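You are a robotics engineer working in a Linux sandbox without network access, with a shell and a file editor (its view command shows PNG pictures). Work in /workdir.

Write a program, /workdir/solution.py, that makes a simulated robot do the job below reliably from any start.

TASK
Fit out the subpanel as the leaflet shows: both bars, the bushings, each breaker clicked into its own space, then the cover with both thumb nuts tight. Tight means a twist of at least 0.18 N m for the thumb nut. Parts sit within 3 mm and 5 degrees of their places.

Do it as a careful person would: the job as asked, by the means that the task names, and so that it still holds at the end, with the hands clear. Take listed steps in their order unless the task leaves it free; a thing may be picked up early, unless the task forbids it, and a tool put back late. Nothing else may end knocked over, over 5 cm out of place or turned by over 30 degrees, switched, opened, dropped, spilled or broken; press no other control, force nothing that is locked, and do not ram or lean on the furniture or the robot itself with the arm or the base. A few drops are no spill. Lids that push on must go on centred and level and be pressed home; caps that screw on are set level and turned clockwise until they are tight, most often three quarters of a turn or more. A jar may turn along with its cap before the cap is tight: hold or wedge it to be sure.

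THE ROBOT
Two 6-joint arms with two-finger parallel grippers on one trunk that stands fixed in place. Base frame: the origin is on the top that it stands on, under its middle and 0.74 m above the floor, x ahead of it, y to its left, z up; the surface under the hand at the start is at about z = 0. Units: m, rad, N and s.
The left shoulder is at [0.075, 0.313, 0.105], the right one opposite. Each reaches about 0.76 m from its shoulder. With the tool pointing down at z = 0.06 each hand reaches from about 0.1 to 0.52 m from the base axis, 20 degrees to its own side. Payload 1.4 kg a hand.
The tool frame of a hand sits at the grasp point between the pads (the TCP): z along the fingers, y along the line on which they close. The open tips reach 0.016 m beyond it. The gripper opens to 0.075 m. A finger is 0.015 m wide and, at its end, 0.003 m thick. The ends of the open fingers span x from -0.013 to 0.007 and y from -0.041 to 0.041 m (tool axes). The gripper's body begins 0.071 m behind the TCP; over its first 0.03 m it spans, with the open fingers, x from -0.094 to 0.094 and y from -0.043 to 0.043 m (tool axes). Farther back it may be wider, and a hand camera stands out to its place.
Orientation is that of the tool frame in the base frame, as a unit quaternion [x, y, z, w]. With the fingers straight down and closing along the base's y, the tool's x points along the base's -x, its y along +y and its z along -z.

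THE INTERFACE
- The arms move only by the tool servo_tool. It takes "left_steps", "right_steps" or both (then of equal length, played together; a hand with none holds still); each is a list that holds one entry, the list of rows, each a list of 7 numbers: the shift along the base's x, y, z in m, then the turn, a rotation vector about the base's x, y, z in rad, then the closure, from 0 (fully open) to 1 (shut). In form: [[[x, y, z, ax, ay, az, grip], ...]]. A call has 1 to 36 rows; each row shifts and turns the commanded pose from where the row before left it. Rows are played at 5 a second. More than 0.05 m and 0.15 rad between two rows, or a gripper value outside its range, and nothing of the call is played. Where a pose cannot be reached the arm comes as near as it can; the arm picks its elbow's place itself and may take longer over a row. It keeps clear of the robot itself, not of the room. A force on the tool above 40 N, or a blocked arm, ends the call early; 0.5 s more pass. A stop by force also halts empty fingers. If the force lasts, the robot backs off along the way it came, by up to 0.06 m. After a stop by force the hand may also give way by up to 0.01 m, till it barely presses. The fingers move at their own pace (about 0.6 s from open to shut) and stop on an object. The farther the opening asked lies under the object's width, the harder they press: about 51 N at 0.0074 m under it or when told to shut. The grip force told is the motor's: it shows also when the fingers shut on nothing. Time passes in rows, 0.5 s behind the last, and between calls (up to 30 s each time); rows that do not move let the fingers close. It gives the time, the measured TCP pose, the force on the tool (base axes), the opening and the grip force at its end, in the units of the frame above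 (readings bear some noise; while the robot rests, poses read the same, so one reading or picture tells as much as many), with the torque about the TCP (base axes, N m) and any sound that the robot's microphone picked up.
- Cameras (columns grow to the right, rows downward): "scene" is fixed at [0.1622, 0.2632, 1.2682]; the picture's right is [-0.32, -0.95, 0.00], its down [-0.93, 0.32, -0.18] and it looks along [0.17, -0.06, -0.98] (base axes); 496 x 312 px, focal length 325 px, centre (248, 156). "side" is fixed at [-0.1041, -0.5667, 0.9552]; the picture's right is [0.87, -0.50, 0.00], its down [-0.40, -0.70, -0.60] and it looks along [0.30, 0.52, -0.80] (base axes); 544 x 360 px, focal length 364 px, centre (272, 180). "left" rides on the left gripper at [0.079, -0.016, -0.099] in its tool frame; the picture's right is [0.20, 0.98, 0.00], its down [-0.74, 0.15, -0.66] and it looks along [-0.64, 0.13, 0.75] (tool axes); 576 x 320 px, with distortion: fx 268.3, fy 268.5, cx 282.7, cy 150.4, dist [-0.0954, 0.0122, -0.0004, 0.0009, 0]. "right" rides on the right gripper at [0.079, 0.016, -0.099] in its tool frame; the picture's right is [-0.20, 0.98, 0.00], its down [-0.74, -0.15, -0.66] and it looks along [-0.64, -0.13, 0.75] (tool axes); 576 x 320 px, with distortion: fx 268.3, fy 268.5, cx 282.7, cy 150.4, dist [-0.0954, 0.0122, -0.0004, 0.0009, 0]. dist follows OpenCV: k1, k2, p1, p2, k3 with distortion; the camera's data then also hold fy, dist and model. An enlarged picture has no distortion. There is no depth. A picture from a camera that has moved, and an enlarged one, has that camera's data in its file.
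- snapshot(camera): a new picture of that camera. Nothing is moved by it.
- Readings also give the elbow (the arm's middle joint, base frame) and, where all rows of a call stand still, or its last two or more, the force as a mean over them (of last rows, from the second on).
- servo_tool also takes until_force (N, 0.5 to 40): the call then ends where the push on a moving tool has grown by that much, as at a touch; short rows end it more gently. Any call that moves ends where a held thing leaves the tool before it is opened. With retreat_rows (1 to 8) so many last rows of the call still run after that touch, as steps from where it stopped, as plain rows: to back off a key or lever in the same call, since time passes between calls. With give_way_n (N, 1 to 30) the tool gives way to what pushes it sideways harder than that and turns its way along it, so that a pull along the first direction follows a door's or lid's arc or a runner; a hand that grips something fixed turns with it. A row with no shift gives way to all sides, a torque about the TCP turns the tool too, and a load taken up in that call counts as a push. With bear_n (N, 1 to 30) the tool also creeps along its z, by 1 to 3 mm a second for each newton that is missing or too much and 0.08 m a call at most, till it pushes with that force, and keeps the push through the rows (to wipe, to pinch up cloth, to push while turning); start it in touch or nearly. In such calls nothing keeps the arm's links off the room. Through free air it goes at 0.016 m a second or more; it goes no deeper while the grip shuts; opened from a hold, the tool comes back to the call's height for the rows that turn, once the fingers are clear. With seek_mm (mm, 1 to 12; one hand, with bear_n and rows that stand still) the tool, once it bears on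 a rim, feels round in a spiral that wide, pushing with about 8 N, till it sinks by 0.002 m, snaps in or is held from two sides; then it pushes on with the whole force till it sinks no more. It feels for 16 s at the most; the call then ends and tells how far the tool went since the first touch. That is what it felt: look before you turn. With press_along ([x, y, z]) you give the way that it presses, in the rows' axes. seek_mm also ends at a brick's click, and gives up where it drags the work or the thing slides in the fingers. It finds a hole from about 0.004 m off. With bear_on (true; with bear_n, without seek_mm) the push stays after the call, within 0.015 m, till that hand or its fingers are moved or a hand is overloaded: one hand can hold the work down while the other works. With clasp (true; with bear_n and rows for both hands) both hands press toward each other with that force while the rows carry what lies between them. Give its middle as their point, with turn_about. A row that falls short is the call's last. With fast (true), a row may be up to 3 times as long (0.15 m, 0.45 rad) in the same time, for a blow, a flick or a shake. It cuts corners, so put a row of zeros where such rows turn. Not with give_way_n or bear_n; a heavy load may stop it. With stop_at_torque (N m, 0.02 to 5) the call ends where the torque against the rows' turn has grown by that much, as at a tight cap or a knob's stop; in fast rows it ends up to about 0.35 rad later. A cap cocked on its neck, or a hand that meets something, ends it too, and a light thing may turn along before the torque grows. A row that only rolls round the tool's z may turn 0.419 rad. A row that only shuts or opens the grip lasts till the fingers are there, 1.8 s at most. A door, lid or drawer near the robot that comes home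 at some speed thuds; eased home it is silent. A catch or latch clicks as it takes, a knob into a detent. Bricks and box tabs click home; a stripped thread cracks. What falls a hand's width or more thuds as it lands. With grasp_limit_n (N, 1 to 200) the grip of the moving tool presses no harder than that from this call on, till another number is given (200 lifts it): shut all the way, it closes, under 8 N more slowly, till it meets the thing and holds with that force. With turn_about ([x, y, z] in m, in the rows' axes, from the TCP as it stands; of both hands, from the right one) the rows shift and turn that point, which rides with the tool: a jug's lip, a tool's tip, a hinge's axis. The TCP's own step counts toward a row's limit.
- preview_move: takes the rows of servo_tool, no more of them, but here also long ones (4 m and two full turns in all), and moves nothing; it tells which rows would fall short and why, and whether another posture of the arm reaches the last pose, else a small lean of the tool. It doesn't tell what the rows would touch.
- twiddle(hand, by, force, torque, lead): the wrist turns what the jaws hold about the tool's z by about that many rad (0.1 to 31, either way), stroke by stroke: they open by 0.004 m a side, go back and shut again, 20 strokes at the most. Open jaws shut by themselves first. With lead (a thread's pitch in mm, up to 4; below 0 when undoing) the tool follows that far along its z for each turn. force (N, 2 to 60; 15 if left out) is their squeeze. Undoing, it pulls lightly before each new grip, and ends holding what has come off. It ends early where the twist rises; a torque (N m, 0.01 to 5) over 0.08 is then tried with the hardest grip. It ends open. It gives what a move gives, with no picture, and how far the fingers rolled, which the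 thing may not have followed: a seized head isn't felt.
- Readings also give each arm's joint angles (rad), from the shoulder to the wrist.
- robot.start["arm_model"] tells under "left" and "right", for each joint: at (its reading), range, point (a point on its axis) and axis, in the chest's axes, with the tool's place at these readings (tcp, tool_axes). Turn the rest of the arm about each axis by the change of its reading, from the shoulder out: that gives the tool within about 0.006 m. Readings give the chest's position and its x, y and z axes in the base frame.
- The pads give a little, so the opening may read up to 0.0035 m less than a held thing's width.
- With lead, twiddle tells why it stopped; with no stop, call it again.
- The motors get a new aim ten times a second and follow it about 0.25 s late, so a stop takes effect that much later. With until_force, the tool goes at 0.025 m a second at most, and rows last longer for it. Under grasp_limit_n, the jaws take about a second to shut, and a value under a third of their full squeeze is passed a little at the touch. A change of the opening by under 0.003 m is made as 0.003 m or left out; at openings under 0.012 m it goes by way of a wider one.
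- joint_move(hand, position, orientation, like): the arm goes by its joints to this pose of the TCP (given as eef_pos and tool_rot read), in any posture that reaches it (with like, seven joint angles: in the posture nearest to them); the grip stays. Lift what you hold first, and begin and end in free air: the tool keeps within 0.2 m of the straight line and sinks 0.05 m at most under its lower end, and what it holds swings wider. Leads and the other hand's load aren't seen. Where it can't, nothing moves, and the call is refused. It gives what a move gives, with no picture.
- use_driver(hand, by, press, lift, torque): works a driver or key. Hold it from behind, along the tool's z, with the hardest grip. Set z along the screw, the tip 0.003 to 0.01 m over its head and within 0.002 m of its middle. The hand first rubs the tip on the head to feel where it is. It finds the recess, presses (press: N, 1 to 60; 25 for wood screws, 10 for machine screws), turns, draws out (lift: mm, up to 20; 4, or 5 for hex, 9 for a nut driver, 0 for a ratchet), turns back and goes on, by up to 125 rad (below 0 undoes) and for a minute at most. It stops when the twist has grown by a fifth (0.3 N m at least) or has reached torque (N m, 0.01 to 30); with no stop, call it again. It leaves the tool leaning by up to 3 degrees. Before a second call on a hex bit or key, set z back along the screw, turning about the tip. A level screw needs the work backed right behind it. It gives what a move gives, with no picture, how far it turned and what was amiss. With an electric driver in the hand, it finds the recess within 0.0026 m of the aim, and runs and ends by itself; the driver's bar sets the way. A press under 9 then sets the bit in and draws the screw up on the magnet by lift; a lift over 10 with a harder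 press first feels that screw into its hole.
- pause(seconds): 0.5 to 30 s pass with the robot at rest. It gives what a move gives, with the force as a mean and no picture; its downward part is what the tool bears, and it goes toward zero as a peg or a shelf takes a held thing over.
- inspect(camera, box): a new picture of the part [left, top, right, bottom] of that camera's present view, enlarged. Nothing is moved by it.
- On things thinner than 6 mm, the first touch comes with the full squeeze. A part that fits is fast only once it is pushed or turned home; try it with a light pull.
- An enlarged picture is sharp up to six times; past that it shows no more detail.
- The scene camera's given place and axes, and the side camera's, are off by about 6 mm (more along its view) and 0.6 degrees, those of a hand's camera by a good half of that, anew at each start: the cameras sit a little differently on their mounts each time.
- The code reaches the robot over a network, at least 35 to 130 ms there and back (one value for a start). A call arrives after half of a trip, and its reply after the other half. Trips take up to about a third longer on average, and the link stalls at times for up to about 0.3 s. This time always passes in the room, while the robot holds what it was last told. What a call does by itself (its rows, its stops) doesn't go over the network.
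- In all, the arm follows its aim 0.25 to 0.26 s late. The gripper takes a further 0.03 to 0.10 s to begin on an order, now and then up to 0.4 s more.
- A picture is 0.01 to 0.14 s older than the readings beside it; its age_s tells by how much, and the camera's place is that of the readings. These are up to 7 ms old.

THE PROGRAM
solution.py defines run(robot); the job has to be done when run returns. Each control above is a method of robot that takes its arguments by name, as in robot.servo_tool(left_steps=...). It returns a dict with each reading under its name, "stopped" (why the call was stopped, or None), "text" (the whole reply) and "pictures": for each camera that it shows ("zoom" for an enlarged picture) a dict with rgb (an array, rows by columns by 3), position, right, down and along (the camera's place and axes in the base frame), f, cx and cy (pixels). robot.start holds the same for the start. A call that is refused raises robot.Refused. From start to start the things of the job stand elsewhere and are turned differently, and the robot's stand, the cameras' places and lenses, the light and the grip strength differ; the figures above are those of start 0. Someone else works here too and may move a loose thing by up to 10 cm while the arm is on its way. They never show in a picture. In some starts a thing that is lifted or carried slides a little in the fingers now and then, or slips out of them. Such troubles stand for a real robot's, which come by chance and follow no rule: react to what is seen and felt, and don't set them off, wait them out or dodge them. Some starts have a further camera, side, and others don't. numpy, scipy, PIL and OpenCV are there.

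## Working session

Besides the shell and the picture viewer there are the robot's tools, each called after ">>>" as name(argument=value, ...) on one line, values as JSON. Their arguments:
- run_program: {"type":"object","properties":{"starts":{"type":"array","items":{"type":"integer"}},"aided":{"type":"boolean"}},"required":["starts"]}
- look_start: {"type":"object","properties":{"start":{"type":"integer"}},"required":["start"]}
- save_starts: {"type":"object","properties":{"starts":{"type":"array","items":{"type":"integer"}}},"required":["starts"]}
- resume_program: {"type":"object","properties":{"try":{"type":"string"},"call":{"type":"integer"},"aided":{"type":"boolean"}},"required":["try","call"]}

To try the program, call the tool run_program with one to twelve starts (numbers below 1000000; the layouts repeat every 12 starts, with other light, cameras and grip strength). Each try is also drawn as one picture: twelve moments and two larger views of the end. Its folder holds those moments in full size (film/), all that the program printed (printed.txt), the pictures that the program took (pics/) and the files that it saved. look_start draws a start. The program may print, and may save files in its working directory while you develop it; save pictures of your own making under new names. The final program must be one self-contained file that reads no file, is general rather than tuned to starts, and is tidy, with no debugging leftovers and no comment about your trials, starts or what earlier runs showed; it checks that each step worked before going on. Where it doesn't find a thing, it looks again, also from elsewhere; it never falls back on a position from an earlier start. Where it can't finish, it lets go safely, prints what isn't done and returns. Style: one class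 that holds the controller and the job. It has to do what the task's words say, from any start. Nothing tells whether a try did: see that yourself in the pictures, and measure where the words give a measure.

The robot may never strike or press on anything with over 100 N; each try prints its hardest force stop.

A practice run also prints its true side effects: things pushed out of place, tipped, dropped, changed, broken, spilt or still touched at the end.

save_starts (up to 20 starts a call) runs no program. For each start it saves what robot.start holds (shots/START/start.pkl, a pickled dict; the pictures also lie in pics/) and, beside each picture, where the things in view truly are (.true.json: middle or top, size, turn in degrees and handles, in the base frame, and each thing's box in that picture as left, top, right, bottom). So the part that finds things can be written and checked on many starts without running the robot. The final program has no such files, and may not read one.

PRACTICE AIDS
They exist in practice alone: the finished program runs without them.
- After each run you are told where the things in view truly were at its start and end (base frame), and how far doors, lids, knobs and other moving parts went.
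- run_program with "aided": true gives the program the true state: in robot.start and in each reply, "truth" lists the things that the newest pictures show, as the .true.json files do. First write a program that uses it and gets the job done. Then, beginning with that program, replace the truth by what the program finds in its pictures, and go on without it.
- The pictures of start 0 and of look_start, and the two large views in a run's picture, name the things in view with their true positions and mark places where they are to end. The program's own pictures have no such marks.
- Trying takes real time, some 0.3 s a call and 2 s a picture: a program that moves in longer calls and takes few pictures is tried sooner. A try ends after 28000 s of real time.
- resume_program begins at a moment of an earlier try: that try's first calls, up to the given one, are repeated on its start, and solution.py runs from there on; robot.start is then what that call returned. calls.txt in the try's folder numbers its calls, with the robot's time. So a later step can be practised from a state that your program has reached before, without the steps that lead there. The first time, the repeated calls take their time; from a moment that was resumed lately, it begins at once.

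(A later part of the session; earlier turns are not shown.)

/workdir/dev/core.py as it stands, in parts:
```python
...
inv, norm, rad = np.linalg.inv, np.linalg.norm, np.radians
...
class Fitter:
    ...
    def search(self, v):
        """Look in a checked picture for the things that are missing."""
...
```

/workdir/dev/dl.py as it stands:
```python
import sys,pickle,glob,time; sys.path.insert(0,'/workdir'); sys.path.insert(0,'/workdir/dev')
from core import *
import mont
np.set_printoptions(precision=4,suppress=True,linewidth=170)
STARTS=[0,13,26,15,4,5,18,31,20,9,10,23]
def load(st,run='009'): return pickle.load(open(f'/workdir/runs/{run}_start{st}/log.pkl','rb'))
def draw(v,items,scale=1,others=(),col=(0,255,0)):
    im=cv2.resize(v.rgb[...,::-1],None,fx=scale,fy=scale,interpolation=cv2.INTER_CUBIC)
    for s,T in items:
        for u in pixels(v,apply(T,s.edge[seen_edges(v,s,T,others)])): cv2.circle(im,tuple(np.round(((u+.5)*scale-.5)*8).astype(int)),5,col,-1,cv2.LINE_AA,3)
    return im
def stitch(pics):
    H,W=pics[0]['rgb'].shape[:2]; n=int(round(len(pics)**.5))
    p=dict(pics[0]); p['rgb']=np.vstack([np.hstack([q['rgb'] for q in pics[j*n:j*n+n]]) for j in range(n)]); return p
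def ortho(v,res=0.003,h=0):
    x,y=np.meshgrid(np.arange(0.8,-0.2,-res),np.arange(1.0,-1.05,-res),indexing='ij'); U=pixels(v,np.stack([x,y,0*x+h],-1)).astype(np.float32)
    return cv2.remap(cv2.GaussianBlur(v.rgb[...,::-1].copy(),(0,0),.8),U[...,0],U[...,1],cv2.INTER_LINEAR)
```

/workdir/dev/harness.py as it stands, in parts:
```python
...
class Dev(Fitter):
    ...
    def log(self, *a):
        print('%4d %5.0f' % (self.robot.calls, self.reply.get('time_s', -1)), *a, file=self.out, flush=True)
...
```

```bash
cd /workdir; cat src/h_job.py
```

```text
    # ------------------------------------------------------------ getting to know the room

    def look(self, source, first=()):
        v = self.picture(source)
        self.check(v, first)
        if source is self.scene or self.lacking(STOCK):
            self.search(v)
        return v

    def lacking(self, names):
        """Whether a thing was lost from its place, or one of these kinds is still to be found."""
        return any(t.lost for t in self.things) or any(self.missing(name) for name in names if name != "carton")

    def survey(self, names):
        """Look over the table from above until these kinds are found, with the arms out of the way if need be."""
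        for swing in (None, 1.9, 0.6, 2.45, -0.3):
            for a in self.arms if swing is not None else ():
                if not a.held:
                    self.travel(a, self.parking(a, swing), alone=True)
            self.look(self.scene)
            if not self.lacking(names):
                break

    def viewpoints(self, a, point):
        """Postures with plenty of room, from which a hand's camera sees a point well."""
        azimuth, rng = np.arctan2(*(point - a.base[:3, 3])[1::-1]), np.random.default_rng(1)
        Q = rng.uniform([azimuth - 0.9, -0.5, 0.9, 0.2, -0.8, -1.9], [azimuth + 0.9, 0.9, 2.2, 1.36, 0.8, 1.9], (30000, 6))
        x, y, z = apply(inv(forward(a.base, Q) @ a.lens), point[None])[:, 0].T
        Q = Q[(z > 0.2) & (z < 0.38) & (np.abs(x / z) < 0.35) & (np.abs(y / z + 0.15) < 0.15) & (np.abs(Q[:, 0]) < 2.4)][:200]
        if not len(Q):
            return Q
        room, lowest = self.room(a, Q, OPEN, beside=self.parking(self.other(a)), most=0.05)
        return Q[(room > 0.04) & (lowest > 0.12)]

    def calibrate(self, a, count):
        """Look at the box from very different postures, to learn where the hand and its camera truly are."""
        Q, used = self.viewpoints(a, apply(self.box.T, self.box.kind.shape.centre)), []
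        for n in range(count):
            far = np.min([norm((Q - q) * [1, 1.5, 1.5, 1.5, 1.5, 0.7], axis=1) for q in used], 0) if used else np.zeros(len(Q))
            used.append(Q[(far - 0.2 * np.abs(Q - self.posture(a)).max(1)).argmax()])
            self.travel(a, used[-1])
            self.look(a) if n > 1 else self.check(self.picture(a))

    def sweep(self, names):
        """Go over the table with the hands' cameras, from where a thing was last seen, until these kinds are found."""
        start = next((self.place_of(t)[:3, 3] for t in self.things if t.lost), self.box.T[:3, 3]) * [1, 1, 0]
        points = [p for p in grid(1600, 170) + start if -0.15 < p[0] < 0.72 and abs(p[1] - self.box.T[1, 3]) < 0.75]
        for point in sorted(points, key=lambda p: norm(p - start)):
            a = min(self.arms, key=lambda a: abs(norm(point - a.base[:3, 3]) - 0.38) + 0.1 * (norm(a.q - self.parking(a)) < 0.3))
            Q = self.viewpoints(a, point)
            if len(Q) and not a.held and any(map(self.missing, names)):
                steep = (forward(a.base, Q) @ a.lens)[:, 2, 2]
                self.travel(a, Q[(steep + 0.15 * np.abs(Q - self.posture(a)).max(1)).argmin()])
                self.look(a)

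    # ------------------------------------------------------------ taking and putting down

    def hover(self, a, T, opening=None):
        self.travel(a, self.nearest(a, shifted(T, HOVER * UP)), opening)

    def rise(self, a, height=HOVER):
        self.settle(a, forward(a.base, self.nearest(a, shifted(self.tool(a), height * UP))), 5 * MM, speed=0.08)

    def corners_of(self, thing, grow=0.0):
        s = thing.kind.shape
        return apply(self.place_of(thing), s.corners + grow * np.sign(s.corners - s.centre))

    def heed_news(self):
        """Give up a carry whose plan a picture has put out of date."""
        if self.news:
            raise RuntimeError("a thing is not as it was thought to be")

    def take(self, a, thing, g):
        """Pick a thing up by a grasp."""
        k = thing.kind
        self.hover(a, thing.T @ g.G, g.opening)
        for _ in range(3):
            self.fade(thing.slot, 1, spread(1, 1, 0, 0, 0, 1.5))
            self.look(a, [thing])
            self.heed_news()
            over = self.nearest(a, shifted(thing.T @ g.G, HOVER * UP))
            shift, angle = distance(self.tool(a), forward(a.base, over))
            if shift < 0.008 and angle < 6:
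                break
            self.travel(a, over)
        if k.name != "cover":
            self.observe(self.picture(a, self.corners_of(thing, 0.004)), thing)
        self.heed_news()
        T = thing.T @ g.G
        self.banned.append((a, T))
        if not np.isfinite(self.strain(a, thing, [thing.T], [g], slack=1.0)).all():
            raise RuntimeError(f"there is no room to take the {k.name} this way")
        self.settle(a, shifted(T, 0.022 * UP), 2.5 * MM, 2, until_force=22)
        self.settle(a, shifted(T, 0.006 * UP), 1.5 * MM, 2, until_force=20)
        self.settle(a, T, 1.0 * MM, 2)
        self.set_fingers(a, 0.0)
        if not g.width - 0.005 < a.gap < g.opening - 0.006:
            self.let_go(a, g)
            raise RuntimeError(f"the fingers did not close on the {k.name}")
        self.hand_over(thing, a, self.tool(a) @ inv(g.G), spread(*[0.1] * 6))
        self.loosen(thing, spread(2, 1, 2, 8, 8, 8) if g.odd else spread(1.3, 0.2, 1.6, 0.5, 0.8, 0.5))
        thing.grasp = g
        self.banned.pop()
        self.rise(a, 0.03)
        self.look_at_load(a)

    def holds(self, a):
        """Whether the fingers still have their thing between them."""
        if a.held and a.gap < a.held.grasp.width - 0.005:
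            a.held.lost = True
            self.hand_over(a.held, None, self.place_of(a.held), spread(*[5] * 6))
        return a.held is not None

    def look_at_load(self, a, v=None):
        """See how the thing in a hand sits; it may have slid in the fingers, which only a close picture can settle."""
        thing, close = a.held, v is None
        if not self.holds(a):
            raise RuntimeError(f"the {thing.kind.name} has left the fingers")
        v = self.picture(a, self.corners_of(thing, 0.008)) if close else v
        self.loosen(thing, spread(0.4, 0.05, 0.4, 0.1, 0.5, 0.1))
        H, place, s = self.sensitivity(v, thing), self.place_of(thing), thing.kind.shape
        L = np.kron(np.eye(2), self.tool(a)[:3, :3]) @ lever(apply(thing.T, s.centre) - [0, 0, 0.01])
        still, slid = (track(v, thing.kind, place, H @ self.P @ H.T + spread(*[0.2] * 6) + L @ doubt @ L.T)
                       for doubt in (0 * SLIDE, SLIDE))
        if slid.match > still.match + 0.1 and slid.count > 0.5 * still.count:
            if not close:
                return self.look_at_load(a)
            self.hand_over(thing, a, slid.T, spread(*[0.2] * 6))
            self.loosen(thing, spread(1.5, 0.2, 1.5, 0.5, 3, 0.5))
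        self.observe(v, thing)
        self.heed_news()

    def let_go(self, a, grasp):
        self.set_fingers(a, grasp.opening)
        self.rise(a)

    def carry_to(self, a, place):
        return place @ inv(a.held.T)

    def put_down(self, a, place):
        """Set the thing in a hand down on the table."""
        thing = a.held
        self.hover(a, self.carry_to(a, place))
        self.look(a)
        self.look_at_load(a)
        T = self.carry_to(a, place)
        self.settle(a, shifted(T, 0.010 * UP), 2.0 * MM, 2)
        self.settle(a, shifted(T, 0.003 * UP), 1.2 * MM, 2)
        self.glide(a, shifted(T, -1.0 * MM * UP), 0.02)
        self.hand_over(thing, None, settled(thing.kind, self.place_of(thing)), spread(1.5, 1.5, 0.1, 0.1, 0.1, 2))
        self.let_go(a, thing.grasp)

    def fetch(self, name, seats):
        """Get a thing of a kind into a hand, held so that it can go into one of its seats (box frame)."""
        for _ in range(8):
            goals, held, self.news = [self.box.T @ seat for seat in seats], [a.held for a in self.arms if a.held], False
            plans = [self.plan(t, goals, self.banned) for t in held or self.loose() if t.kind.name == name]
            carry = min(filter(None, plans), key=lambda c: c.cost, default=None)
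            if carry is None:
                self.banned.clear()
                raise RuntimeError(f"no way was found to fetch a {name}")
            if not held:
                self.take(carry.arm, carry.thing, carry.grasp)
            if carry.final:
                return carry.arm, inv(self.box.T) @ carry.place
            self.put_down(carry.arm, carry.place)
        raise RuntimeError(f"the {name} did not get into a fitting grasp")

    # ------------------------------------------------------------ fitting things into the box

    def held_at(self, a, seat, height, aside=(0, 0)):
        """The tool pose that holds a thing some height over its seat, and aside from it (mm)."""
        return self.box.T @ mm(*aside, height) @ seat @ inv(a.held.T)

    def misfit(self, thing, seat):
        """How far a thing is from a seat: shift (mm, box axes) and turn (degrees)."""
        T = inv(self.box.T) @ self.place_of(thing)
        return (T[:3, 3] - seat[:3, 3]) / MM, np.degrees(rotvec(T @ inv(seat)))

    def sight(self, a):
        """See the box and the thing in the hand in one picture."""
        v = self.picture(a)
        self.observe(v, self.box)
        self.look_at_load(a, v)

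    def line_up(self, a, seat, entry):
        """Bring the thing in a hand to just over where it starts to enter its seat, clear of a neighbour."""
        aside = np.array([0, -5 if a.held.kind.cap else 0])
        self.travel(a, self.nearest(a, self.held_at(a, seat, entry + 25, aside)))
        self.sight(a)
        self.settle(a, self.held_at(a, seat, entry + 7, aside / 2), 2 * MM, 2, until_force=20)
        self.settle(a, self.held_at(a, seat, entry + 3.5), 1.2 * MM, 2)

    def feel_height(self, a, error):
        """Learn from a touch that the thing in a hand is so much (mm) higher than was thought."""
        H = np.zeros((1, len(self.x)))
        H[0, a.held.slot][:3] = self.tool(a)[2, :3]
        self.loosen(a.held, spread(1, 0, 1, 0, 0, 0))
        self.sight(a)
        self.learn(H, np.array([error * MM]), H @ self.P @ H.T + (0.7 * MM) ** 2)

    def enter(self, a, seat, entry, height):
        """Lower the thing in a hand to a height (mm) over its seat; where it catches at the entry, try a little aside."""
        for aside in NUDGES:
            self.sight(a)
            self.settle(a, self.held_at(a, seat, entry + 2.7, aside), 0.6 * MM, 4)
            for force in (8, 10):
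                self.glide(a, self.held_at(a, seat, height - 1, aside), 0.015, until_force=force)
                reached = self.misfit(a.held, seat)[0][2]
                if reached < height + 2:
                    return
            if reached < entry - 6:
                return
            if a.held.kind.family in ("bar", "nut") and aside is NUDGES[0]:
                self.feel_height(a, entry - reached)
            self.settle(a, self.held_at(a, seat, entry + 3), 1.5 * MM, 3)
        raise RuntimeError(f"the {a.held.kind.name} does not go in")

    def press(self, a, force):
        """Press straight down up to a force or a snap, and ease off again. Tells whether it snapped."""
        for _ in range(12):
            stopped = self.play(a, [shifted(a.read, -2.5 * MM * UP)])
            if stopped or self.snapped or a.force[2] > force:
                break
        for _ in range(3):
            if a.force[2] > 5:
                self.play(a, [shifted(a.read, a.force[2] / 3.2 * MM * UP)])
        return self.snapped

    def sits(self, a, thing, seat):
        """See whether a thing that was let go sits in its seat."""
        v = self.picture(a)
        self.observe(v, self.box)
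        seen = self.observe(v, thing).seen
        shift, angles = self.misfit(thing, seat)
        return bool(seen) and norm(shift) < 2.2 and norm(angles[:2 if thing.kind.name == "nut" else 3]) < 3.5

    def push_home(self, a, thing, seat):
        """Press a bushing down with the tips of the shut fingers."""
        tips = pose(self.place_of(thing)[:3, 3], self.tool(a)[:3, :3]) @ mm(1, 0, -16)
        tips = shifted(tips, (26 + 6) * MM * UP)
        self.set_fingers(a, 0.0)
        self.settle(a, tips, 1.5 * MM, 3)
        self.glide(a, shifted(tips, -(7 + self.misfit(thing, seat)[0][2]) * MM * UP), 0.015, until_force=15)
        self.press(a, 15)
        self.rise(a)
        self.hand_over(thing, self.box, self.box.T @ seat, spread(0.7, 0.7, 4, 3, 3, 1))

    def install(self, a, seat):
        """Fit the thing in a hand into its seat, let go of it and check it."""
        thing, k = a.held, a.held.kind
        entry, short = ENTRY[k.family], self.held_short(k, thing.grasp) / MM
        self.line_up(a, seat, entry)
        self.snapped = False
        self.enter(a, seat, entry, short + (k.name == "nut"))
        if not short and k.name != "nut" and not self.press(a, 33 if k.cap else 15) and k.cap:
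            self.rise(a, 0.02)
            raise RuntimeError(f"the {k.name} did not click in")
        self.hand_over(thing, self.box, self.box.T @ mm(z=short / 2) @ seat, spread(0.7, 0.7, 1.5 + short / 2, 1.5, 1.5, 1))
        self.let_go(a, thing.grasp)
        done = self.sits(a, thing, seat)
        if not done and k.name == "bushing" and norm(self.misfit(thing, seat)[0][:2]) < 3:
            self.push_home(a, thing, seat)
            done = self.sits(a, thing, seat)
        if not done and not k.cap:
            self.hand_over(thing, None, self.place_of(thing), spread(*[2] * 6))
            raise RuntimeError(f"the {k.name} does not sit right")

    # ------------------------------------------------------------ screwing

    def stroke(self, nut, seat, grasp):
        """The arm that can turn a nut farthest at a time, the nut's pose in mid-stroke and half the stroke (degrees)."""
        places = seat @ rz(np.arange(0, 540, 6))
        costs = np.array([self.strain(a, nut, self.box.T @ places, [grasp])[:, 0] for a in self.arms])
        for half in range(13, 2, -1):
            sums = np.lib.stride_tricks.sliding_window_view(costs, 2 * half + 1, axis=1).sum(2)
            if np.isfinite(sums.min()):
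                n, i = np.unravel_index(sums.argmin(), sums.shape)
                return self.arms[n], places[i + half], 6 * half
        raise RuntimeError("there is no room to turn the nut")

    def roll(self, a, centre, grasp, to, step, **options):
        """Turn a grasp about a nut's axis to some angle, in steps (degrees). Tells why it was stopped, if it was."""
        now = np.degrees(rotvec(inv(self.box.T @ centre) @ self.tool(a) @ inv(grasp.G))[2])
        tools = self.box.T @ centre @ rz(np.linspace(now, to, int(abs(to - now) / step) + 2)) @ grasp.G
        origin, *poses = [self.reading_at(a, T) for T in tools]
        return self.play(a, poses, origin, **options)

    def screw(self, seat):
        """Run the nut on a post down with a light grip, and tighten it with the hardest one."""
        nut = min((t for t in self.things if t.kind.name == "nut"), key=lambda t: norm(self.misfit(t, seat)[0]))
        grasp = min(nut.kind.grasps, key=lambda g: g.fitting)
        a, centre, half = self.stroke(nut, seat, grasp)
        self.hover(a, self.box.T @ centre @ rz(half) @ grasp.G, grasp.opening)
        self.observe(self.picture(a), self.box)
        T = self.box.T @ centre @ rz(half) @ grasp.G
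        self.settle(a, shifted(T, 0.022 * UP), 1.5 * MM, 3)
        self.settle(a, shifted(T, 0.003 * UP), 1.5 * MM, 2, until_force=15)
        turned, firm, hard = 0, 0, False
        while firm < 2 and turned < 10 * 360:
            self.settle(a, T, 1.5 * MM, 2)
            self.set_fingers(a, 0.0 if hard else grasp.width - 0.004)
            if hard:
                stopped = self.roll(a, centre, grasp, max(half - 64, -half), 2, stop_at_torque=0.32 if turned < 8 * 360 else 0.24)
            else:
                stopped = self.roll(a, centre, grasp, -half, 13, stop_at_torque=0.12, fast=True)
            firm = firm + 1 if hard and stopped and "torque" in stopped else 0
            turned += 60 if hard or stopped else 2 * half
            hard = bool(stopped) or turned > 6 * 360 and not hard
            self.set_fingers(a, grasp.opening)
            self.roll(a, centre, grasp, half, 13, fast=True)
        self.hand_over(nut, self.box, self.box.T @ mm(z=1) @ seat, spread(0.5, 0.5, 3, 1, 1, 1))
        self.rise(a)
        if firm < 2 or not self.sits(a, nut, seat):
            raise RuntimeError("the nut is not tight")

    # ------------------------------------------------------------ the job

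    def recover(self):
        """Get the hands up and clear after a step has gone wrong."""
        for a in self.arms:
            if a.astray:
                self.aim_anew(a)
            if not self.holds(a) and a.opening < 0.01:
                self.set_fingers(a, 0.02)
            if self.room(a, self.posture(a)[None], a.gap)[0][0] < 0.005:
                self.glide(a, forward(a.base, self.nearest(a, shifted(self.tool(a), 0.03 * UP))))

    def persist(self, what, work, *arguments):
        """Try a piece of work until it is done. Tells whether it was."""
        self.banned = []
        for attempt in range(10):
            try:
                if attempt:
                    self.recover()
                work(*arguments)
                return True
            except (RuntimeError, np.linalg.LinAlgError, self.robot.Refused) as trouble:
                print(f"{what}: {str(trouble)[:110]}")
        return False

    def prepare(self):
        self.survey(STOCK)
        if self.box is None:
            raise RuntimeError("the box was not found")
        near = min(self.arms, key=lambda a: abs(a.base[1, 3] - self.box.T[1, 3]))
        self.calibrate(self.other(near), 6)
        self.calibrate(near, 8)
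        self.busy = True

    def fit_out(self, name, seats):
        self.survey([name])
        if self.missing(name):
            self.sweep([name])
        self.things = [t for t in self.things if not t.lost]
        self.install(*self.fetch(name, seats))

    def withdraw(self):
        """Put down what the hands still hold, and swing the arms clear."""
        for a in self.arms:
            if a.held:
                spots, _ = self.free_spots(a.held)
                places = [shifted(rz(yaw) @ rest, spot) for rest in a.held.kind.rests for spot in spots for yaw in range(0, 360, 30)]
                held = NS(G=inv(a.held.T), opening=a.held.grasp.opening)
                self.put_down(a, places[self.strain(a, a.held, places, [held]).argmin()])
        for a in self.arms:
            self.travel(a, self.parking(a), alone=True)

    def work(self):
        tasks = [("finding the things", self.prepare)]
        for name, seats in steps():
            tasks.append((f"fitting the {name}", self.fit_out, name, seats))
            if name == "nut":
                tasks.append(("tightening the nut", self.screw, mm(z=-THREAD) @ seats[0]))
        while tasks and self.persist(*tasks[0]):
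            tasks.pop(0)
        self.persist("withdrawing", self.withdraw)
        print("Not done: " + ", ".join(task[0] for task in tasks) if tasks else "The subpanel is fitted out.")


ENTRY = {"bar": 10, "bushing": RIM - NOTCH_SEAT, "breaker": 11, "cover": POST_TOP - RIM, "nut": POST_TOP - RIM - 2 - THREAD}
NUDGES = [[0, 0], [0, 0], [1.2, 0], [-1.2, 0], [0, -1.2], [0, 1.2], [1.7, 1.7], [-1.7, -1.7], [1.7, -1.7], [-1.7, 1.7]]
SLIDE = spread(3, 0.1, 3, 0.3, 7, 0.3)


def steps():
    """The leaflet's steps: the kind of thing and the poses (box frame) in any of which it sits right."""
    def either_way(T):
        return [T @ rz(90), T @ rz(-90)]
    found = [("neutral bar", either_way(mm(BAR_X, BAR_Y, BAR_SEAT))), ("ground bar", either_way(mm(BAR_X, -BAR_Y, BAR_SEAT)))]
    found += [("bushing", either_way(mm(WALL_X, y, NOTCH_SEAT))) for y in NOTCHES]
    left = 4 * PITCH
    for colour in BREAKERS:
        width = PITCH * (2 if colour == "orange" else 1)
        found.append((colour + " breaker", [mm(RAIL_X, left - width / 2, RAIL_TOP)]))
        left -= width
    return found + [("cover", [mm(z=RIM)])] + [("nut", [mm(POST_X, y, RIM + 2 + THREAD) @ rz(yaw) for yaw in range(0, 360, 45)])
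                                                for y in (POST_Y, -POST_Y)]


def run(robot):
    Fitter(robot).work()
```

```bash
cd /workdir/dev; cat harness.py full.py mk.py sm.sh rawlib.py ed.py; ls
```

```text
import pickle, time, os, traceback, json
np.set_printoptions(precision=4, suppress=True, linewidth=200)
def _f(x, n=1): return '[' + ' '.join('%.*f' % (n, v) for v in np.ravel(x)) + ']'
def _p(x): return _f(np.asarray(x)[:3] / MM) + _f(np.degrees(np.asarray(x)[3:]))
def _short(k): return ''.join(w[:2] for w in k.name.split())
class Spy:
    def __init__(s, robot): s._r = robot; s.start = robot.start; s.Refused = robot.Refused; s.calls = 0; s.truth = None; s.pics = 0
    def __getattr__(s, name):
        def call(**kw):
            s.calls += 1; r = getattr(s._r, name)(**kw); s.pics += name == 'inspect'
            if r.get('truth') is not None: s.truth = r['truth']
            return r
        return call
class _P(pickle.Pickler):
    def persistent_id(s, o): return o.name if isinstance(o, NS) and hasattr(o, 'yaws') else None
class _U(pickle.Unpickler):
    def persistent_load(s, n): return KINDS[n]
class Dev(Fitter):
    SAVE, LIMIT = True, 2400
    def __init__(self, robot, state=None):
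        self.out = open('log.txt', 'w'); self.t0 = time.time(); self.shown = None; self.npic = 0; spy = Spy(robot)
        if state:
            d = _U(open(state, 'rb')).load(); spy.calls = d.pop('calls'); self.__dict__.update(d); self.robot = spy; [vars(a).setdefault('astray', False) for a in self.arms]; vars(self).setdefault('refuted', [])
        else: super().__init__(spy)
    def log(self, *a):
        print('%4d %5.0f' % (self.robot.calls, self.reply.get('time_s', -1)), *a, file=self.out, flush=True)
    def mark(self, tag):
        self.flush(); d = {k: v for k, v in self.__dict__.items() if k not in ('out', 'robot', 'shown', 't0', 'npic', 'persist')}
        d['reply'] = {k: v for k, v in self.reply.items() if k != 'pictures'}; d['calls'] = self.robot.calls
        _P(open('state_%d.pkl' % self.robot.calls, 'wb')).dump(d); self.log('== MARK', tag, 'real %.0f cpu %.0f pics %d rss %d' % (time.time() - self.t0, time.process_time(), self.robot.pics, __import__('resource').getrusage(0).ru_maxrss / 1000))
    def flush(self):
        if self.shown is not None:
            n, v, marks = self.shown; self.shown = None; sc = 1 if v.source is self.scene else 1.5
            im = cv2.resize(v.rgb[..., ::-1], None, fx=sc, fy=sc, interpolation=cv2.INTER_CUBIC)
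            cs, _ = cv2.findContours(v.blind, cv2.RETR_LIST, cv2.CHAIN_APPROX_SIMPLE); cv2.polylines(im, [(c * sc).astype(np.int32) for c in cs], True, (255, 128, 0), 1)
            for uv, col in marks:
                for u in uv: cv2.circle(im, tuple(np.round(((u + .5) * sc - .5) * 8).astype(int)), 5, col, -1, cv2.LINE_AA, 3)
            cv2.putText(im, str(n), (4, 16), 0, 0.55, (255, 0, 255), 2); os.makedirs('ov', exist_ok=True); cv2.imwrite('ov/%d.jpg' % n, im, [cv2.IMWRITE_JPEG_QUALITY, 88])
    def picture(self, source, around=None):
        self.flush(); v = super().picture(source, around); self.shown = (self.robot.calls, v, [])
        self.log('PIC', source.name, 'f %.0f' % v.f)
        if self.SAVE:
            os.makedirs('raw', exist_ok=True)
            _P(open('raw/%d.pkl' % self.robot.calls, 'wb')).dump(dict(jpg=cv2.imencode('.jpg', v.rgb, [cv2.IMWRITE_JPEG_QUALITY, 97, cv2.IMWRITE_JPEG_SAMPLING_FACTOR, cv2.IMWRITE_JPEG_SAMPLING_FACTOR_444])[1], T=v.T, f=v.f, c=v.c, blind=cv2.imencode('.png', v.blind)[1], source=source.name,
                tool=None if source is self.scene else self.tool(source), gap=getattr(source, 'gap', 0), truth=self.robot.truth,
                things=[(t.kind, self.place_of(t), 'table' if t.parent is None else 'box' if t.parent is self.box else 'hand', (lambda H: H @ self.P @ H.T)(self.sensitivity(v, t))) for t in self.things]))
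        return v
    def true_error(self, thing):
        c = apply(self.place_of(thing), thing.kind.shape.centre); tr = [t for t in self.robot.truth or [] if thing.kind.name in t['name'].replace('double ', '')]
        if not tr: return ''
        t = min(tr, key=lambda t: norm(c - t['centre'])); return 'true-err ' + _f((c - t['centre']) / MM, 0) + ' tilt %s' % t['tilt']
    def observe(self, v, thing):
        old, eye = self.place_of(thing), v.T; f = super().observe(v, thing); s = thing.kind.shape
        if distance(old, self.place_of(thing))[1] > 150: self.log('  FLIP', thing.kind.name); return f
        if f.count:
            w = NS(**{**vars(v), 'T': eye}); self.shown and self.shown[2].append((pixels(w, apply(f.T, s.edge[seen_edges(w, s, f.T, self.covering(w, thing))])), (0, 255, 0) if f.seen else (0, 0, 255)))
            j = getattr(f, 'verdict', None)
            self.log('  obs', _short(thing.kind), 'T' if thing.parent is None else 'B' if thing.parent is self.box else 'H', f.seen, 'n%d m%.2f s%.0f' % (f.count, f.match, getattr(f, 'surprise', -1)), _p(apart(s, f.T, old)), 'j%.2f sh%.2f' % (j.score, j.shown) if j else '', self.true_error(thing))
        return f
    def play(self, a, poses, origin=None, **o):
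        r0 = a.read; r = super().play(a, poses, origin, **o); pickle.dump((a.name, r0, np.array(poses[-3:]), a.read, a.force, r, o), open('moves.pkl', 'ab')); txt = self.reply['text']
        odd = [l for l in txt.split('\n') if not l.startswith(('left', 'right', 'time_s', 'chest', 'truth', 'stopped'))]
        self.log('  mv', a.name[0], len(poses), _f(self.tool(a)[:3, 3] / MM), 'miss', _p(np.r_[a.read[:3, 3] - poses[-1][:3, 3], rotvec(a.read @ inv(poses[-1]))]), 'F', _f(a.force, 0), 'gap %.1f' % (a.gap / MM), 'tz %.2f' % self.reply[a.name + '_ft_torque'][2] if 'stop_at_torque' in o else '', o or '', (r or '')[:90], ' '.join(odd)[:300])
        if not r and not o and distance(a.read, poses[-1])[0] > 0.008 and a.force[2] < 8: self.log('  TEXT', _f(a.q, 3), _f(self.reply[a.name + '_joint angles'], 3), [l[:400] for l in txt.split('\n') if not l.startswith(('left_', 'right_', 'time_s', 'chest', 'truth'))])
        if r and 'left the tool' in r: self.log('DROP', a.held and a.held.kind.name, _f(self.tool(a)[:3, 3] / MM, 0), 'box', _f(self.box.T[:2, 3] / MM, 0), r[:20], 'of', len(poses))
        return r
    def take(self, a, thing, g):
        self.log('TAKE', thing.kind.name, a.name, 'axis', g.axis, 'odd' * g.odd, 'lean %.0f' % np.degrees(np.arccos(np.clip(-(self.place_of(thing) @ g.G)[2, 2], -1, 1))), _f(self.place_of(thing)[:3, 3] / MM, 0))
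        super().take(a, thing, g); self.log('  in hand vs grasp', _p(untwist(thing.T @ g.G)))
    def put_down(self, a, place):
        self.log('PUT', _f(place[:3, 3] / MM, 0)); super().put_down(a, place)
    def where(self, thing, seat, tag=''):
        d, r = self.misfit(thing, seat); self.log('  FIT', tag, _f(d), _f(r))
    def enter(self, a, seat, entry, height):
        self.where(a.held, seat, 'lined'); super().enter(a, seat, entry, height); self.where(a.held, seat, 'entered')
    def press(self, a, force):
        r = super().press(a, force); self.log('  PRESS', r); return r
    def sits(self, a, thing, seat):
        r = super().sits(a, thing, seat); self.where(thing, seat, 'sits %s' % r); return r
    def hand_over(self, thing, parent, place, doubt):
        if parent is thing.parent and parent in self.arms: self.log('  SLID', _p(apart(thing.kind.shape, place, self.place_of(thing))))
        super().hand_over(thing, parent, place, doubt)
    def adopt(self, v, found):
        self.log('  ADOPT', found.kind.name, _f(found.T[:3, 3] / MM, 0), 'up', _f(found.T[2, :3]), 'score %.2f' % found.score); super().adopt(v, found)
    def recover(self):
        if self.reply['time_s'] > self.LIMIT: raise TimeoutError('dev limit')
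        self.log('RECOVER'); super().recover()
    def persist(self, what, work, *args):
        def logged(*a):
            try: work(*a)
            except Exception as e: self.log('!! TROUBLE', what, repr(e)[:300]); raise
        self.log('STEP', what); r = super().persist(what, logged, *args); self.mark('done ' + what if r else 'FAILED ' + what); return r
    def cal(self):
        for a in self.arms: l = self.x[a.slot]; self.log('CAL', a.name, _f(np.degrees(l[:10]), 2), _p(l[BASE]), _p(l[MOUNT]))
        self.log('CAL scene', _p(self.x[self.scene.slot]), 'box', _p(untwist(self.box.T)))
def guarded(body, robot, state=None):
    F = Dev(robot, state)
    try: body(F)
    except Exception as e:
        F.log(traceback.format_exc()); print('EXC', repr(e)[:200])
    F.mark('end')
def body(F):
    persist = F.persist
    def go_on(what, work, *args):
        if not persist(what, work, *args):
            print('FAILED', what)
            if any(a.held for a in F.arms): persist('withdraw', F.withdraw)
        return True
    F.persist = go_on
    try: F.work()
    finally: del F.persist; F.cal()
def run(robot): guarded(body,robot)
import sys,glob
def core(): return ''.join(open(f).read() for f in sorted(glob.glob('/workdir/src/[a-z]_*.py')))
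if __name__=='__main__':
    src=core(); open('/workdir/dev/core.py','w').write(src)
    if len(sys.argv)>1:
        open('/workdir/solution.py','w').write(src+('' if sys.argv[1]=='final' else '\n\nimport sys; sys.path.insert(0,"/workdir/dev")\n'+''.join(open(f'/workdir/dev/{a}.py').read() for a in sys.argv[1:])))
#!/bin/bash
# summary of a run: repeated troubles are counted
for d in "$@"; do for f in /workdir/runs/$d*/log.txt; do echo "== $f"; grep -h "TROUBLE\|DROP\|FLIP\|FAILED\|SLID\|MARK end\|Traceback\|sits False" $f | sed 's/!! TROUBLE //; s/fitting the //; s/RuntimeError//; s/== MARK //' | cut -c1-${W:-120} | awk '{k=$0; sub(/^ *[0-9]+ +[0-9]+ /,"",k); if(k==p){n++}else{if(n)printf(" x%d",n+1); if(NR>1)print ""; printf("%s",$0); n=0}; p=k} END{if(n)printf(" x%d",n+1); print ""}' | head -${N:-25}; done; done
import sys,glob; sys.path.insert(0,'/workdir'); sys.path.insert(0,'/workdir/dev')
exec(open('/workdir/dev/core.py').read()); exec(open('/workdir/dev/harness.py').read())
import mont
def raw(path):
    d=_U(open(path,'rb')).load(); v=view(dict(rgb=cv2.imdecode(d['jpg'],1),f=d['f'],cx=d['c'][0]+.5,cy=d['c'][1]+.5),d['T']); v.blind=cv2.imdecode(d['blind'],0); v.d=NS(**d); return v
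def draw(v,items,scale=1,col=(0,255,0)):
    im=cv2.resize(v.rgb[...,::-1],None,fx=scale,fy=scale,interpolation=cv2.INTER_CUBIC)
    for s,T in items:
        for u in pixels(v,apply(T,s.edge[seen_edges(v,s,T)])): cv2.circle(im,tuple(np.round(((u+.5)*scale-.5)*8).astype(int)),5,col,-1,cv2.LINE_AA,3)
    return im
class _R:
    Refused=KeyError; truth=None; calls=0
def state(run,call=None):
    n,s=run.split('_'); ps=sorted(glob.glob(f'/workdir/runs/{int(n):03d}_start{s}/state_*.pkl'),key=lambda p:int(p.split('_')[-1][:-4]))
    if call=='all': return [int(p.split('_')[-1][:-4]) for p in ps]
    F=Fitter.__new__(Fitter); F.__dict__.update(_U(open([p for p in ps if p.endswith(f'_{call}.pkl')][0],'rb')).load()); F.robot=_R(); return F
def pic(run,call):
    n,s=run.split('_'); return raw(f'/workdir/runs/{int(n):03d}_start{s}/raw/{call}.pkl')
import glob
def sub(f,a,b,n=1):
    f=glob.glob(f'/workdir/src/{f}_*.py')[0] if len(f)==1 else f
    s=open(f).read(); assert s.count(a)>=1,(f,a); open(f,'w').write(s.replace(a,b,n))
def method(f,name,new):
    """replace a whole def (method or function) by name"""
    import re
    f=glob.glob(f'/workdir/src/{f}_*.py')[0]; s=open(f).read()
    m=re.search(r'^( *)def %s\(.*?(?=\n\n+(?:\1)?[^\s]|\n\n+ {0,4}(?:def |@|# ---)|\n*\Z)'%name,s,re.S|re.M); assert m,name
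    open(f,'w').write(s[:m.start()]+new.strip('\n')+s[m.end():])
__pycache__
cal1.py
cal2.py
cal_027_start12.pkl
cal_027_start43.pkl
core.py
dl.py
ed.py
full.py
harness.py
kin0.py
lag.py
lib0.py
mbox.py
mbox2.py
mbox3.py
mfing.py
mk.py
mparts.py
ortho.py
ov.py
rawlib.py
sm.sh
t_cal.py
t_cal2.py
t_cal3.py
t_col.py
t_find.py
t_foot.py
t_held.py
t_keep.py
t_keep2.py
t_keep3.py
t_plan.py
t_plan2.py
t_vote.py
vis0.py
x1.py
x10.py
x2.py
x3.py
x4.py
x5.py
x6.py
x7.py
x8.py
x9.py
x_collect.py
```

```bash
cd /workdir/dev; cat t_plan.py; cat t_keep2.py; cat ov.py; ls ../runs | tr '\n' ' '; df -h /workdir | tail -1
```

```text
# offline: survey from saved mosaics, then plan and route the whole job kinematically
from dl import *
class Fake:
    def __init__(s,st):
        s.L=load(st); s.start=pickle.load(open(f'/workdir/shots/{st%12}/start.pkl','rb')); s.tiles=[]
    def inspect(s,camera,box): return {'pictures':{'zoom':s.tiles.pop(0)}}
def surveyed(st):
    import os
    r=Fake(st); F=Fitter(r); F.scene.lens=view(r.L[0]['pic']).T; c=f'/tmp/sv{st}.pkl'
    if os.path.exists(c):
        th,F.x,F.P,F.slats,F.to_slats=pickle.load(open(c,'rb'))
        F.things=[NS(**{**t,'kind':KINDS[t['kind']]}) for t in th]; F.box=F.things[0]; return F
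    for tag in('up','park'):
        P=[l for l in r.L if l['tag']==tag]; F.read(P[0]['last']); r.tiles=[l['pic'] for l in P]
        v=F.picture(F.scene); F.check(v); F.search(v)
    print(st,'missing',[n for n in STOCK if F.missing(n)],'lost',[t.kind.name for t in F.things if t.lost])
    F.things=[t for t in F.things if not t.lost]
    pickle.dump(([{**vars(t),'kind':t.kind.name} for t in F.things],F.x,F.P,F.slats,F.to_slats),open(c,'wb')); return F
def put(F,a,q): F.note_pose(a,F.reading_for(a,q))
if __name__=='__main__':
  for st in map(int,sys.argv[1:]) if sys.argv[1:] else STARTS:
    t0=time.time(); F=surveyed(st); t1=time.time(); out=[]; tp=0
    for a in F.arms: put(F,a,F.parking(a))
    def go(a,T,gap):
        b=F.other(a); put(F,b,F.parking(b)); a.gap=gap; q=F.nearest(a,shifted(T,HOVER*UP))
        try: F.route(a,q,gap)
        except RuntimeError as e: out.append('NOWAY')
        put(F,a,q)
    for name,seats in steps():
        goals=[F.box.T@s for s in seats]; opts=[t for t in F.loose() if t.kind.name==name]
        if not opts: out.append(name+' none'); continue
        s=''.join(w[0] for w in name.split())+':'
        for _ in range(5):
            t=time.time(); cs=[c for c in(F.plan(th,goals) for th in opts) if c]; tp+=time.time()-t
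            if not cs: s+='NOPLAN'; F.hand_over(opts[0],F.box,goals[0],spread(*[1]*6)); break
            c=min(cs,key=lambda c:c.cost); th=c.thing; opts=[th]; a=c.arm; g=c.grasp; lean=lambda T:'%.0f'%np.degrees(np.arccos(np.clip(-T[2,2],-1,1)))
            s+='%s%d%s(%s>%s)'%(a.name[0],g.axis,'*%.1f'%g.cost if g.odd else '',lean(th.T@g.G),lean(c.place@g.G))
            go(a,th.T@g.G,g.opening); F.hand_over(th,a,F.tool(a)@inv(g.G),spread(*[1]*6)); th.grasp=g
            go(a,shifted(c.place,(F.held_short(th.kind,g) if c.final else 0)*UP)@g.G,g.width); F.hand_over(th,F.box if c.final else None,c.place,spread(*[1]*6)); a.gap=g.opening
            if c.final: break
        out.append(s)
    print(st,'plan %.0f all %.0f'%(tp,time.time()-t1),' '.join(o for o in out if '*' in o or 'NO' in o),flush=True)
exec(open('/workdir/dev/rawlib.py').read())
import collections
D=[]
for s in (120,122):
    out,plates=pickle.load(open(f'/workdir/runs/031_start{s}/probe.pkl','rb'))
    for name,g,h,gap,bq,why in out:
        n=HANDS.index(name); D.append((plates[n],plates[1-n],g if h is None else (g+h)/2,bq,gap,lens_side(name),0 if h is None else 1 if 'body' in why else 2 if 'other' in why else 3))
PA,PB,Q,BQ,GAP,SIDE,Y=[np.array(x) for x in zip(*D)]
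fr=links(PA,Q); th=links(PB,BQ); at=[f[:,:3,3] for f in fr]; bt=[f[:,:3,3] for f in th]; N=len(Y)
if __name__=='__main__':
    print(collections.Counter(Y),PA[0,:3,3],PA[-1,:3,3])
    im=np.full((1000,1300,3),255,np.uint8)
    # where the nearest static features lie in the tool frame at the boundary
    c=lambda p:np.tile(p,(N,1))
    sta=dict(base=(at[0],at[0]+.105*UP),upper=(at[1],at[2]),pole=(c([-.02,0,0]),c([-.2,0,.6])),obase=(bt[0],bt[0]+.105*UP),oupper=(bt[1],bt[2]))
    cols=dict(base=(0,0,255),upper=(0,160,0),pole=(255,0,0),obase=(255,0,255),oupper=(0,160,200))
    best=np.full(N,9.); pt=np.zeros((N,3)); kk=np.zeros(N,int)
    for k,(s,(a,b)) in enumerate(sta.items()):
        P=a[:,None]+np.linspace(0,1,40)[:,None]*(b-a)[:,None]; L=apply(inv(fr[6]),P)
        d=np.min([from_capsules(L,[(np.array(u)*MM,np.array(w)*MM,r*MM)]) for u,w,r in(((0,0,10),(-44,0,-60),5),((-44,0,-60),(-44,0,-170),35),((84,0,-107),(0,0,-110),20))],0)
        j=d.argmin(1); m=d.min(1)<best; best[m]=d.min(1)[m]; pt[m]=L[np.arange(N),j][m]; kk[m]=k
    for p,k,y,sd in zip(pt*1e3,kk,Y,SIDE):
        if y:
            col=list(cols.values())[k]
            if abs(p[1])<45: cv2.circle(im,(int(330+1.6*p[0]),int(600+1.6*p[2])),2,col,-1)
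            if abs(p[0]+20)<45: cv2.circle(im,(int(980+1.6*p[1]*sd),int(600+1.6*p[2])),2,col,-1)
    for p in hand_points('right',.04)[0]*1e3: cv2.circle(im,(int(330+1.6*p[0]),int(600+1.6*p[2])),1,(0,0,0),-1); cv2.circle(im,(int(980+1.6*p[1]),int(600+1.6*p[2])),1,(0,0,0),-1)
    cv2.imwrite('/workdir/v/a.png',im[150:850])
import sys,glob; sys.path.insert(0,'/workdir'); import mont,cv2
# usage: ov.py run:call,call run:call ... [cols scale]
fs=[]; rest=[]
for a in sys.argv[1:]:
    if ':' in a:
        r,cs=a.split(':'); n,s=r.split('_'); fs+=[cv2.imread(f'/workdir/runs/{int(n):03d}_start{s}/ov/{c}.jpg') for c in cs.split(',')]
    else: rest.append(float(a))
mont.mont([f for f in fs if f is not None],'/workdir/v/a.png',int(rest[0]) if rest else 2,rest[1] if len(rest)>1 else 0.8)
002_start2 003_start2 004_start14 004_start2 005_start14 006_start0 006_start11 006_start5 006_start9 007_start9 008_start9 009_start0 009_start10 009_start13 009_start15 009_start18 009_start20 009_start23 009_start26 009_start31 009_start4 009_start5 009_start9 010_start13 010_start31 011_start13 012_start13 012_start31 013_start13 013_start31 014_start31 015_start31 016_start31 017_start31 018_start31 019_start31 020_start31 021_start13 022_start13 023_start13 024_start13 025_start13 026_start13 027_start12 027_start43 028_start108 028_start109 028_start111 028_start113 028_start115 028_start116 029_start120 029_start121 029_start122 029_start123 029_start124 029_start125 029_start126 029_start127 029_start128 029_start129 029_start130 029_start131 030_start120 031_start120 031_start122 032_start108 032_start111 032_start115 /dev/vda        252G  4.8G   77G   6% /
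```

```bash
cd /workdir; cat > /tmp/st.py <<'E'
import re,glob,numpy as np,collections
D=collections.defaultdict(list)
for f in glob.glob('/workdir/runs/028*/log.txt'):
    src=None
    for l in open(f):
        m=re.search(r'PIC (\w+) f (\d+)',l)
        if m: src='scene' if m[1]=='scene' else 'hand'
        m=re.search(r'obs (\w+) T (\w+) n(\d+) m(\S+) .* j(\S+) sh(\S+) true-err \[(.*?)\]',l)
        if m and float(m[6])>0.6:
            e=np.linalg.norm(np.array(m[7].split(),float)); D[(m[1][-2:],src,e<25)].append(float(m[5]))
for k in sorted(D): print(k,len(D[k]),np.percentile(D[k],[0,2,10,50,90,98,100]).round(2))
E
python3 /tmp/st.py; grep -h "DROP" runs/02[1-8]*/log.txt | cut -c1-120
```

```text
('ba', 'hand', np.False_) 8 [0.01 0.09 0.41 1.01 1.5  1.52 1.53]
('ba', 'hand', np.True_) 62 [1.03 1.59 1.71 1.98 2.09 2.11 2.17]
('ba', 'scene', np.False_) 199 [0.72 1.26 1.38 1.48 1.67 1.74 1.75]
('ba', 'scene', np.True_) 179 [0.17 1.93 1.97 2.   2.12 2.13 2.21]
('br', 'hand', np.False_) 20 [-0.02 -0.02 -0.02  0.15  0.28  0.41  0.49]
('br', 'hand', np.True_) 474 [1.19 1.47 1.86 2.14 2.35 2.39 2.41]
('br', 'scene', np.False_) 49 [-0.12 -0.12  0.76  1.41  1.59  1.62  1.64]
('br', 'scene', np.True_) 1525 [1.25 1.87 1.98 2.16 2.33 2.38 2.39]
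('bu', 'hand', np.False_) 8 [0.8  0.82 0.88 1.26 1.37 1.39 1.39]
('bu', 'hand', np.True_) 95 [1.71 1.98 2.16 2.28 2.45 2.45 2.45]
('bu', 'scene', np.False_) 4 [0.67 0.67 0.68 0.69 0.72 0.74 0.74]
('bu', 'scene', np.True_) 398 [1.47 2.16 2.19 2.25 2.33 2.39 2.41]
('co', 'hand', np.True_) 21 [1.66 1.7  1.92 2.03 2.1  2.16 2.16]
('co', 'scene', np.True_) 307 [2.02 2.03 2.14 2.23 2.29 2.29 2.29]
('nu', 'hand', np.False_) 39 [0.9  0.99 1.17 1.21 1.36 1.59 1.99]
('nu', 'hand', np.True_) 21 [1.64 1.65 1.77 1.96 2.16 2.29 2.3 ]
('nu', 'scene', np.False_) 275 [0.47 1.27 1.39 1.45 1.73 1.83 1.89]
('nu', 'scene', np.True_) 353 [1.18 2.14 2.15 2.32 2.43 2.44 2.44]
 598   693 DROP blue breaker [122 -0 116] box [295 148] stopped in row 7 (ri of 18
1115   960 DROP bushing [222 144 142] box [293 150] stopped in row 12 (l of 14
2272  2662 DROP nut [439 -172 109] box [294 150] stopped in row 5 (ri of 15
 568   652 DROP blue breaker [22 -504 46] box [294 -305] stopped in row 2 (ri of 2
  74   131 DROP neutral bar [50 627 130] box [299 351] stopped in row 18 (l of 22
1120   785 DROP white breaker [193 90 133] box [297 352] stopped in row 5 (le of 6
1155   826 DROP white breaker [165 68 141] box [297 352] stopped in row 14 (r of 31
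```

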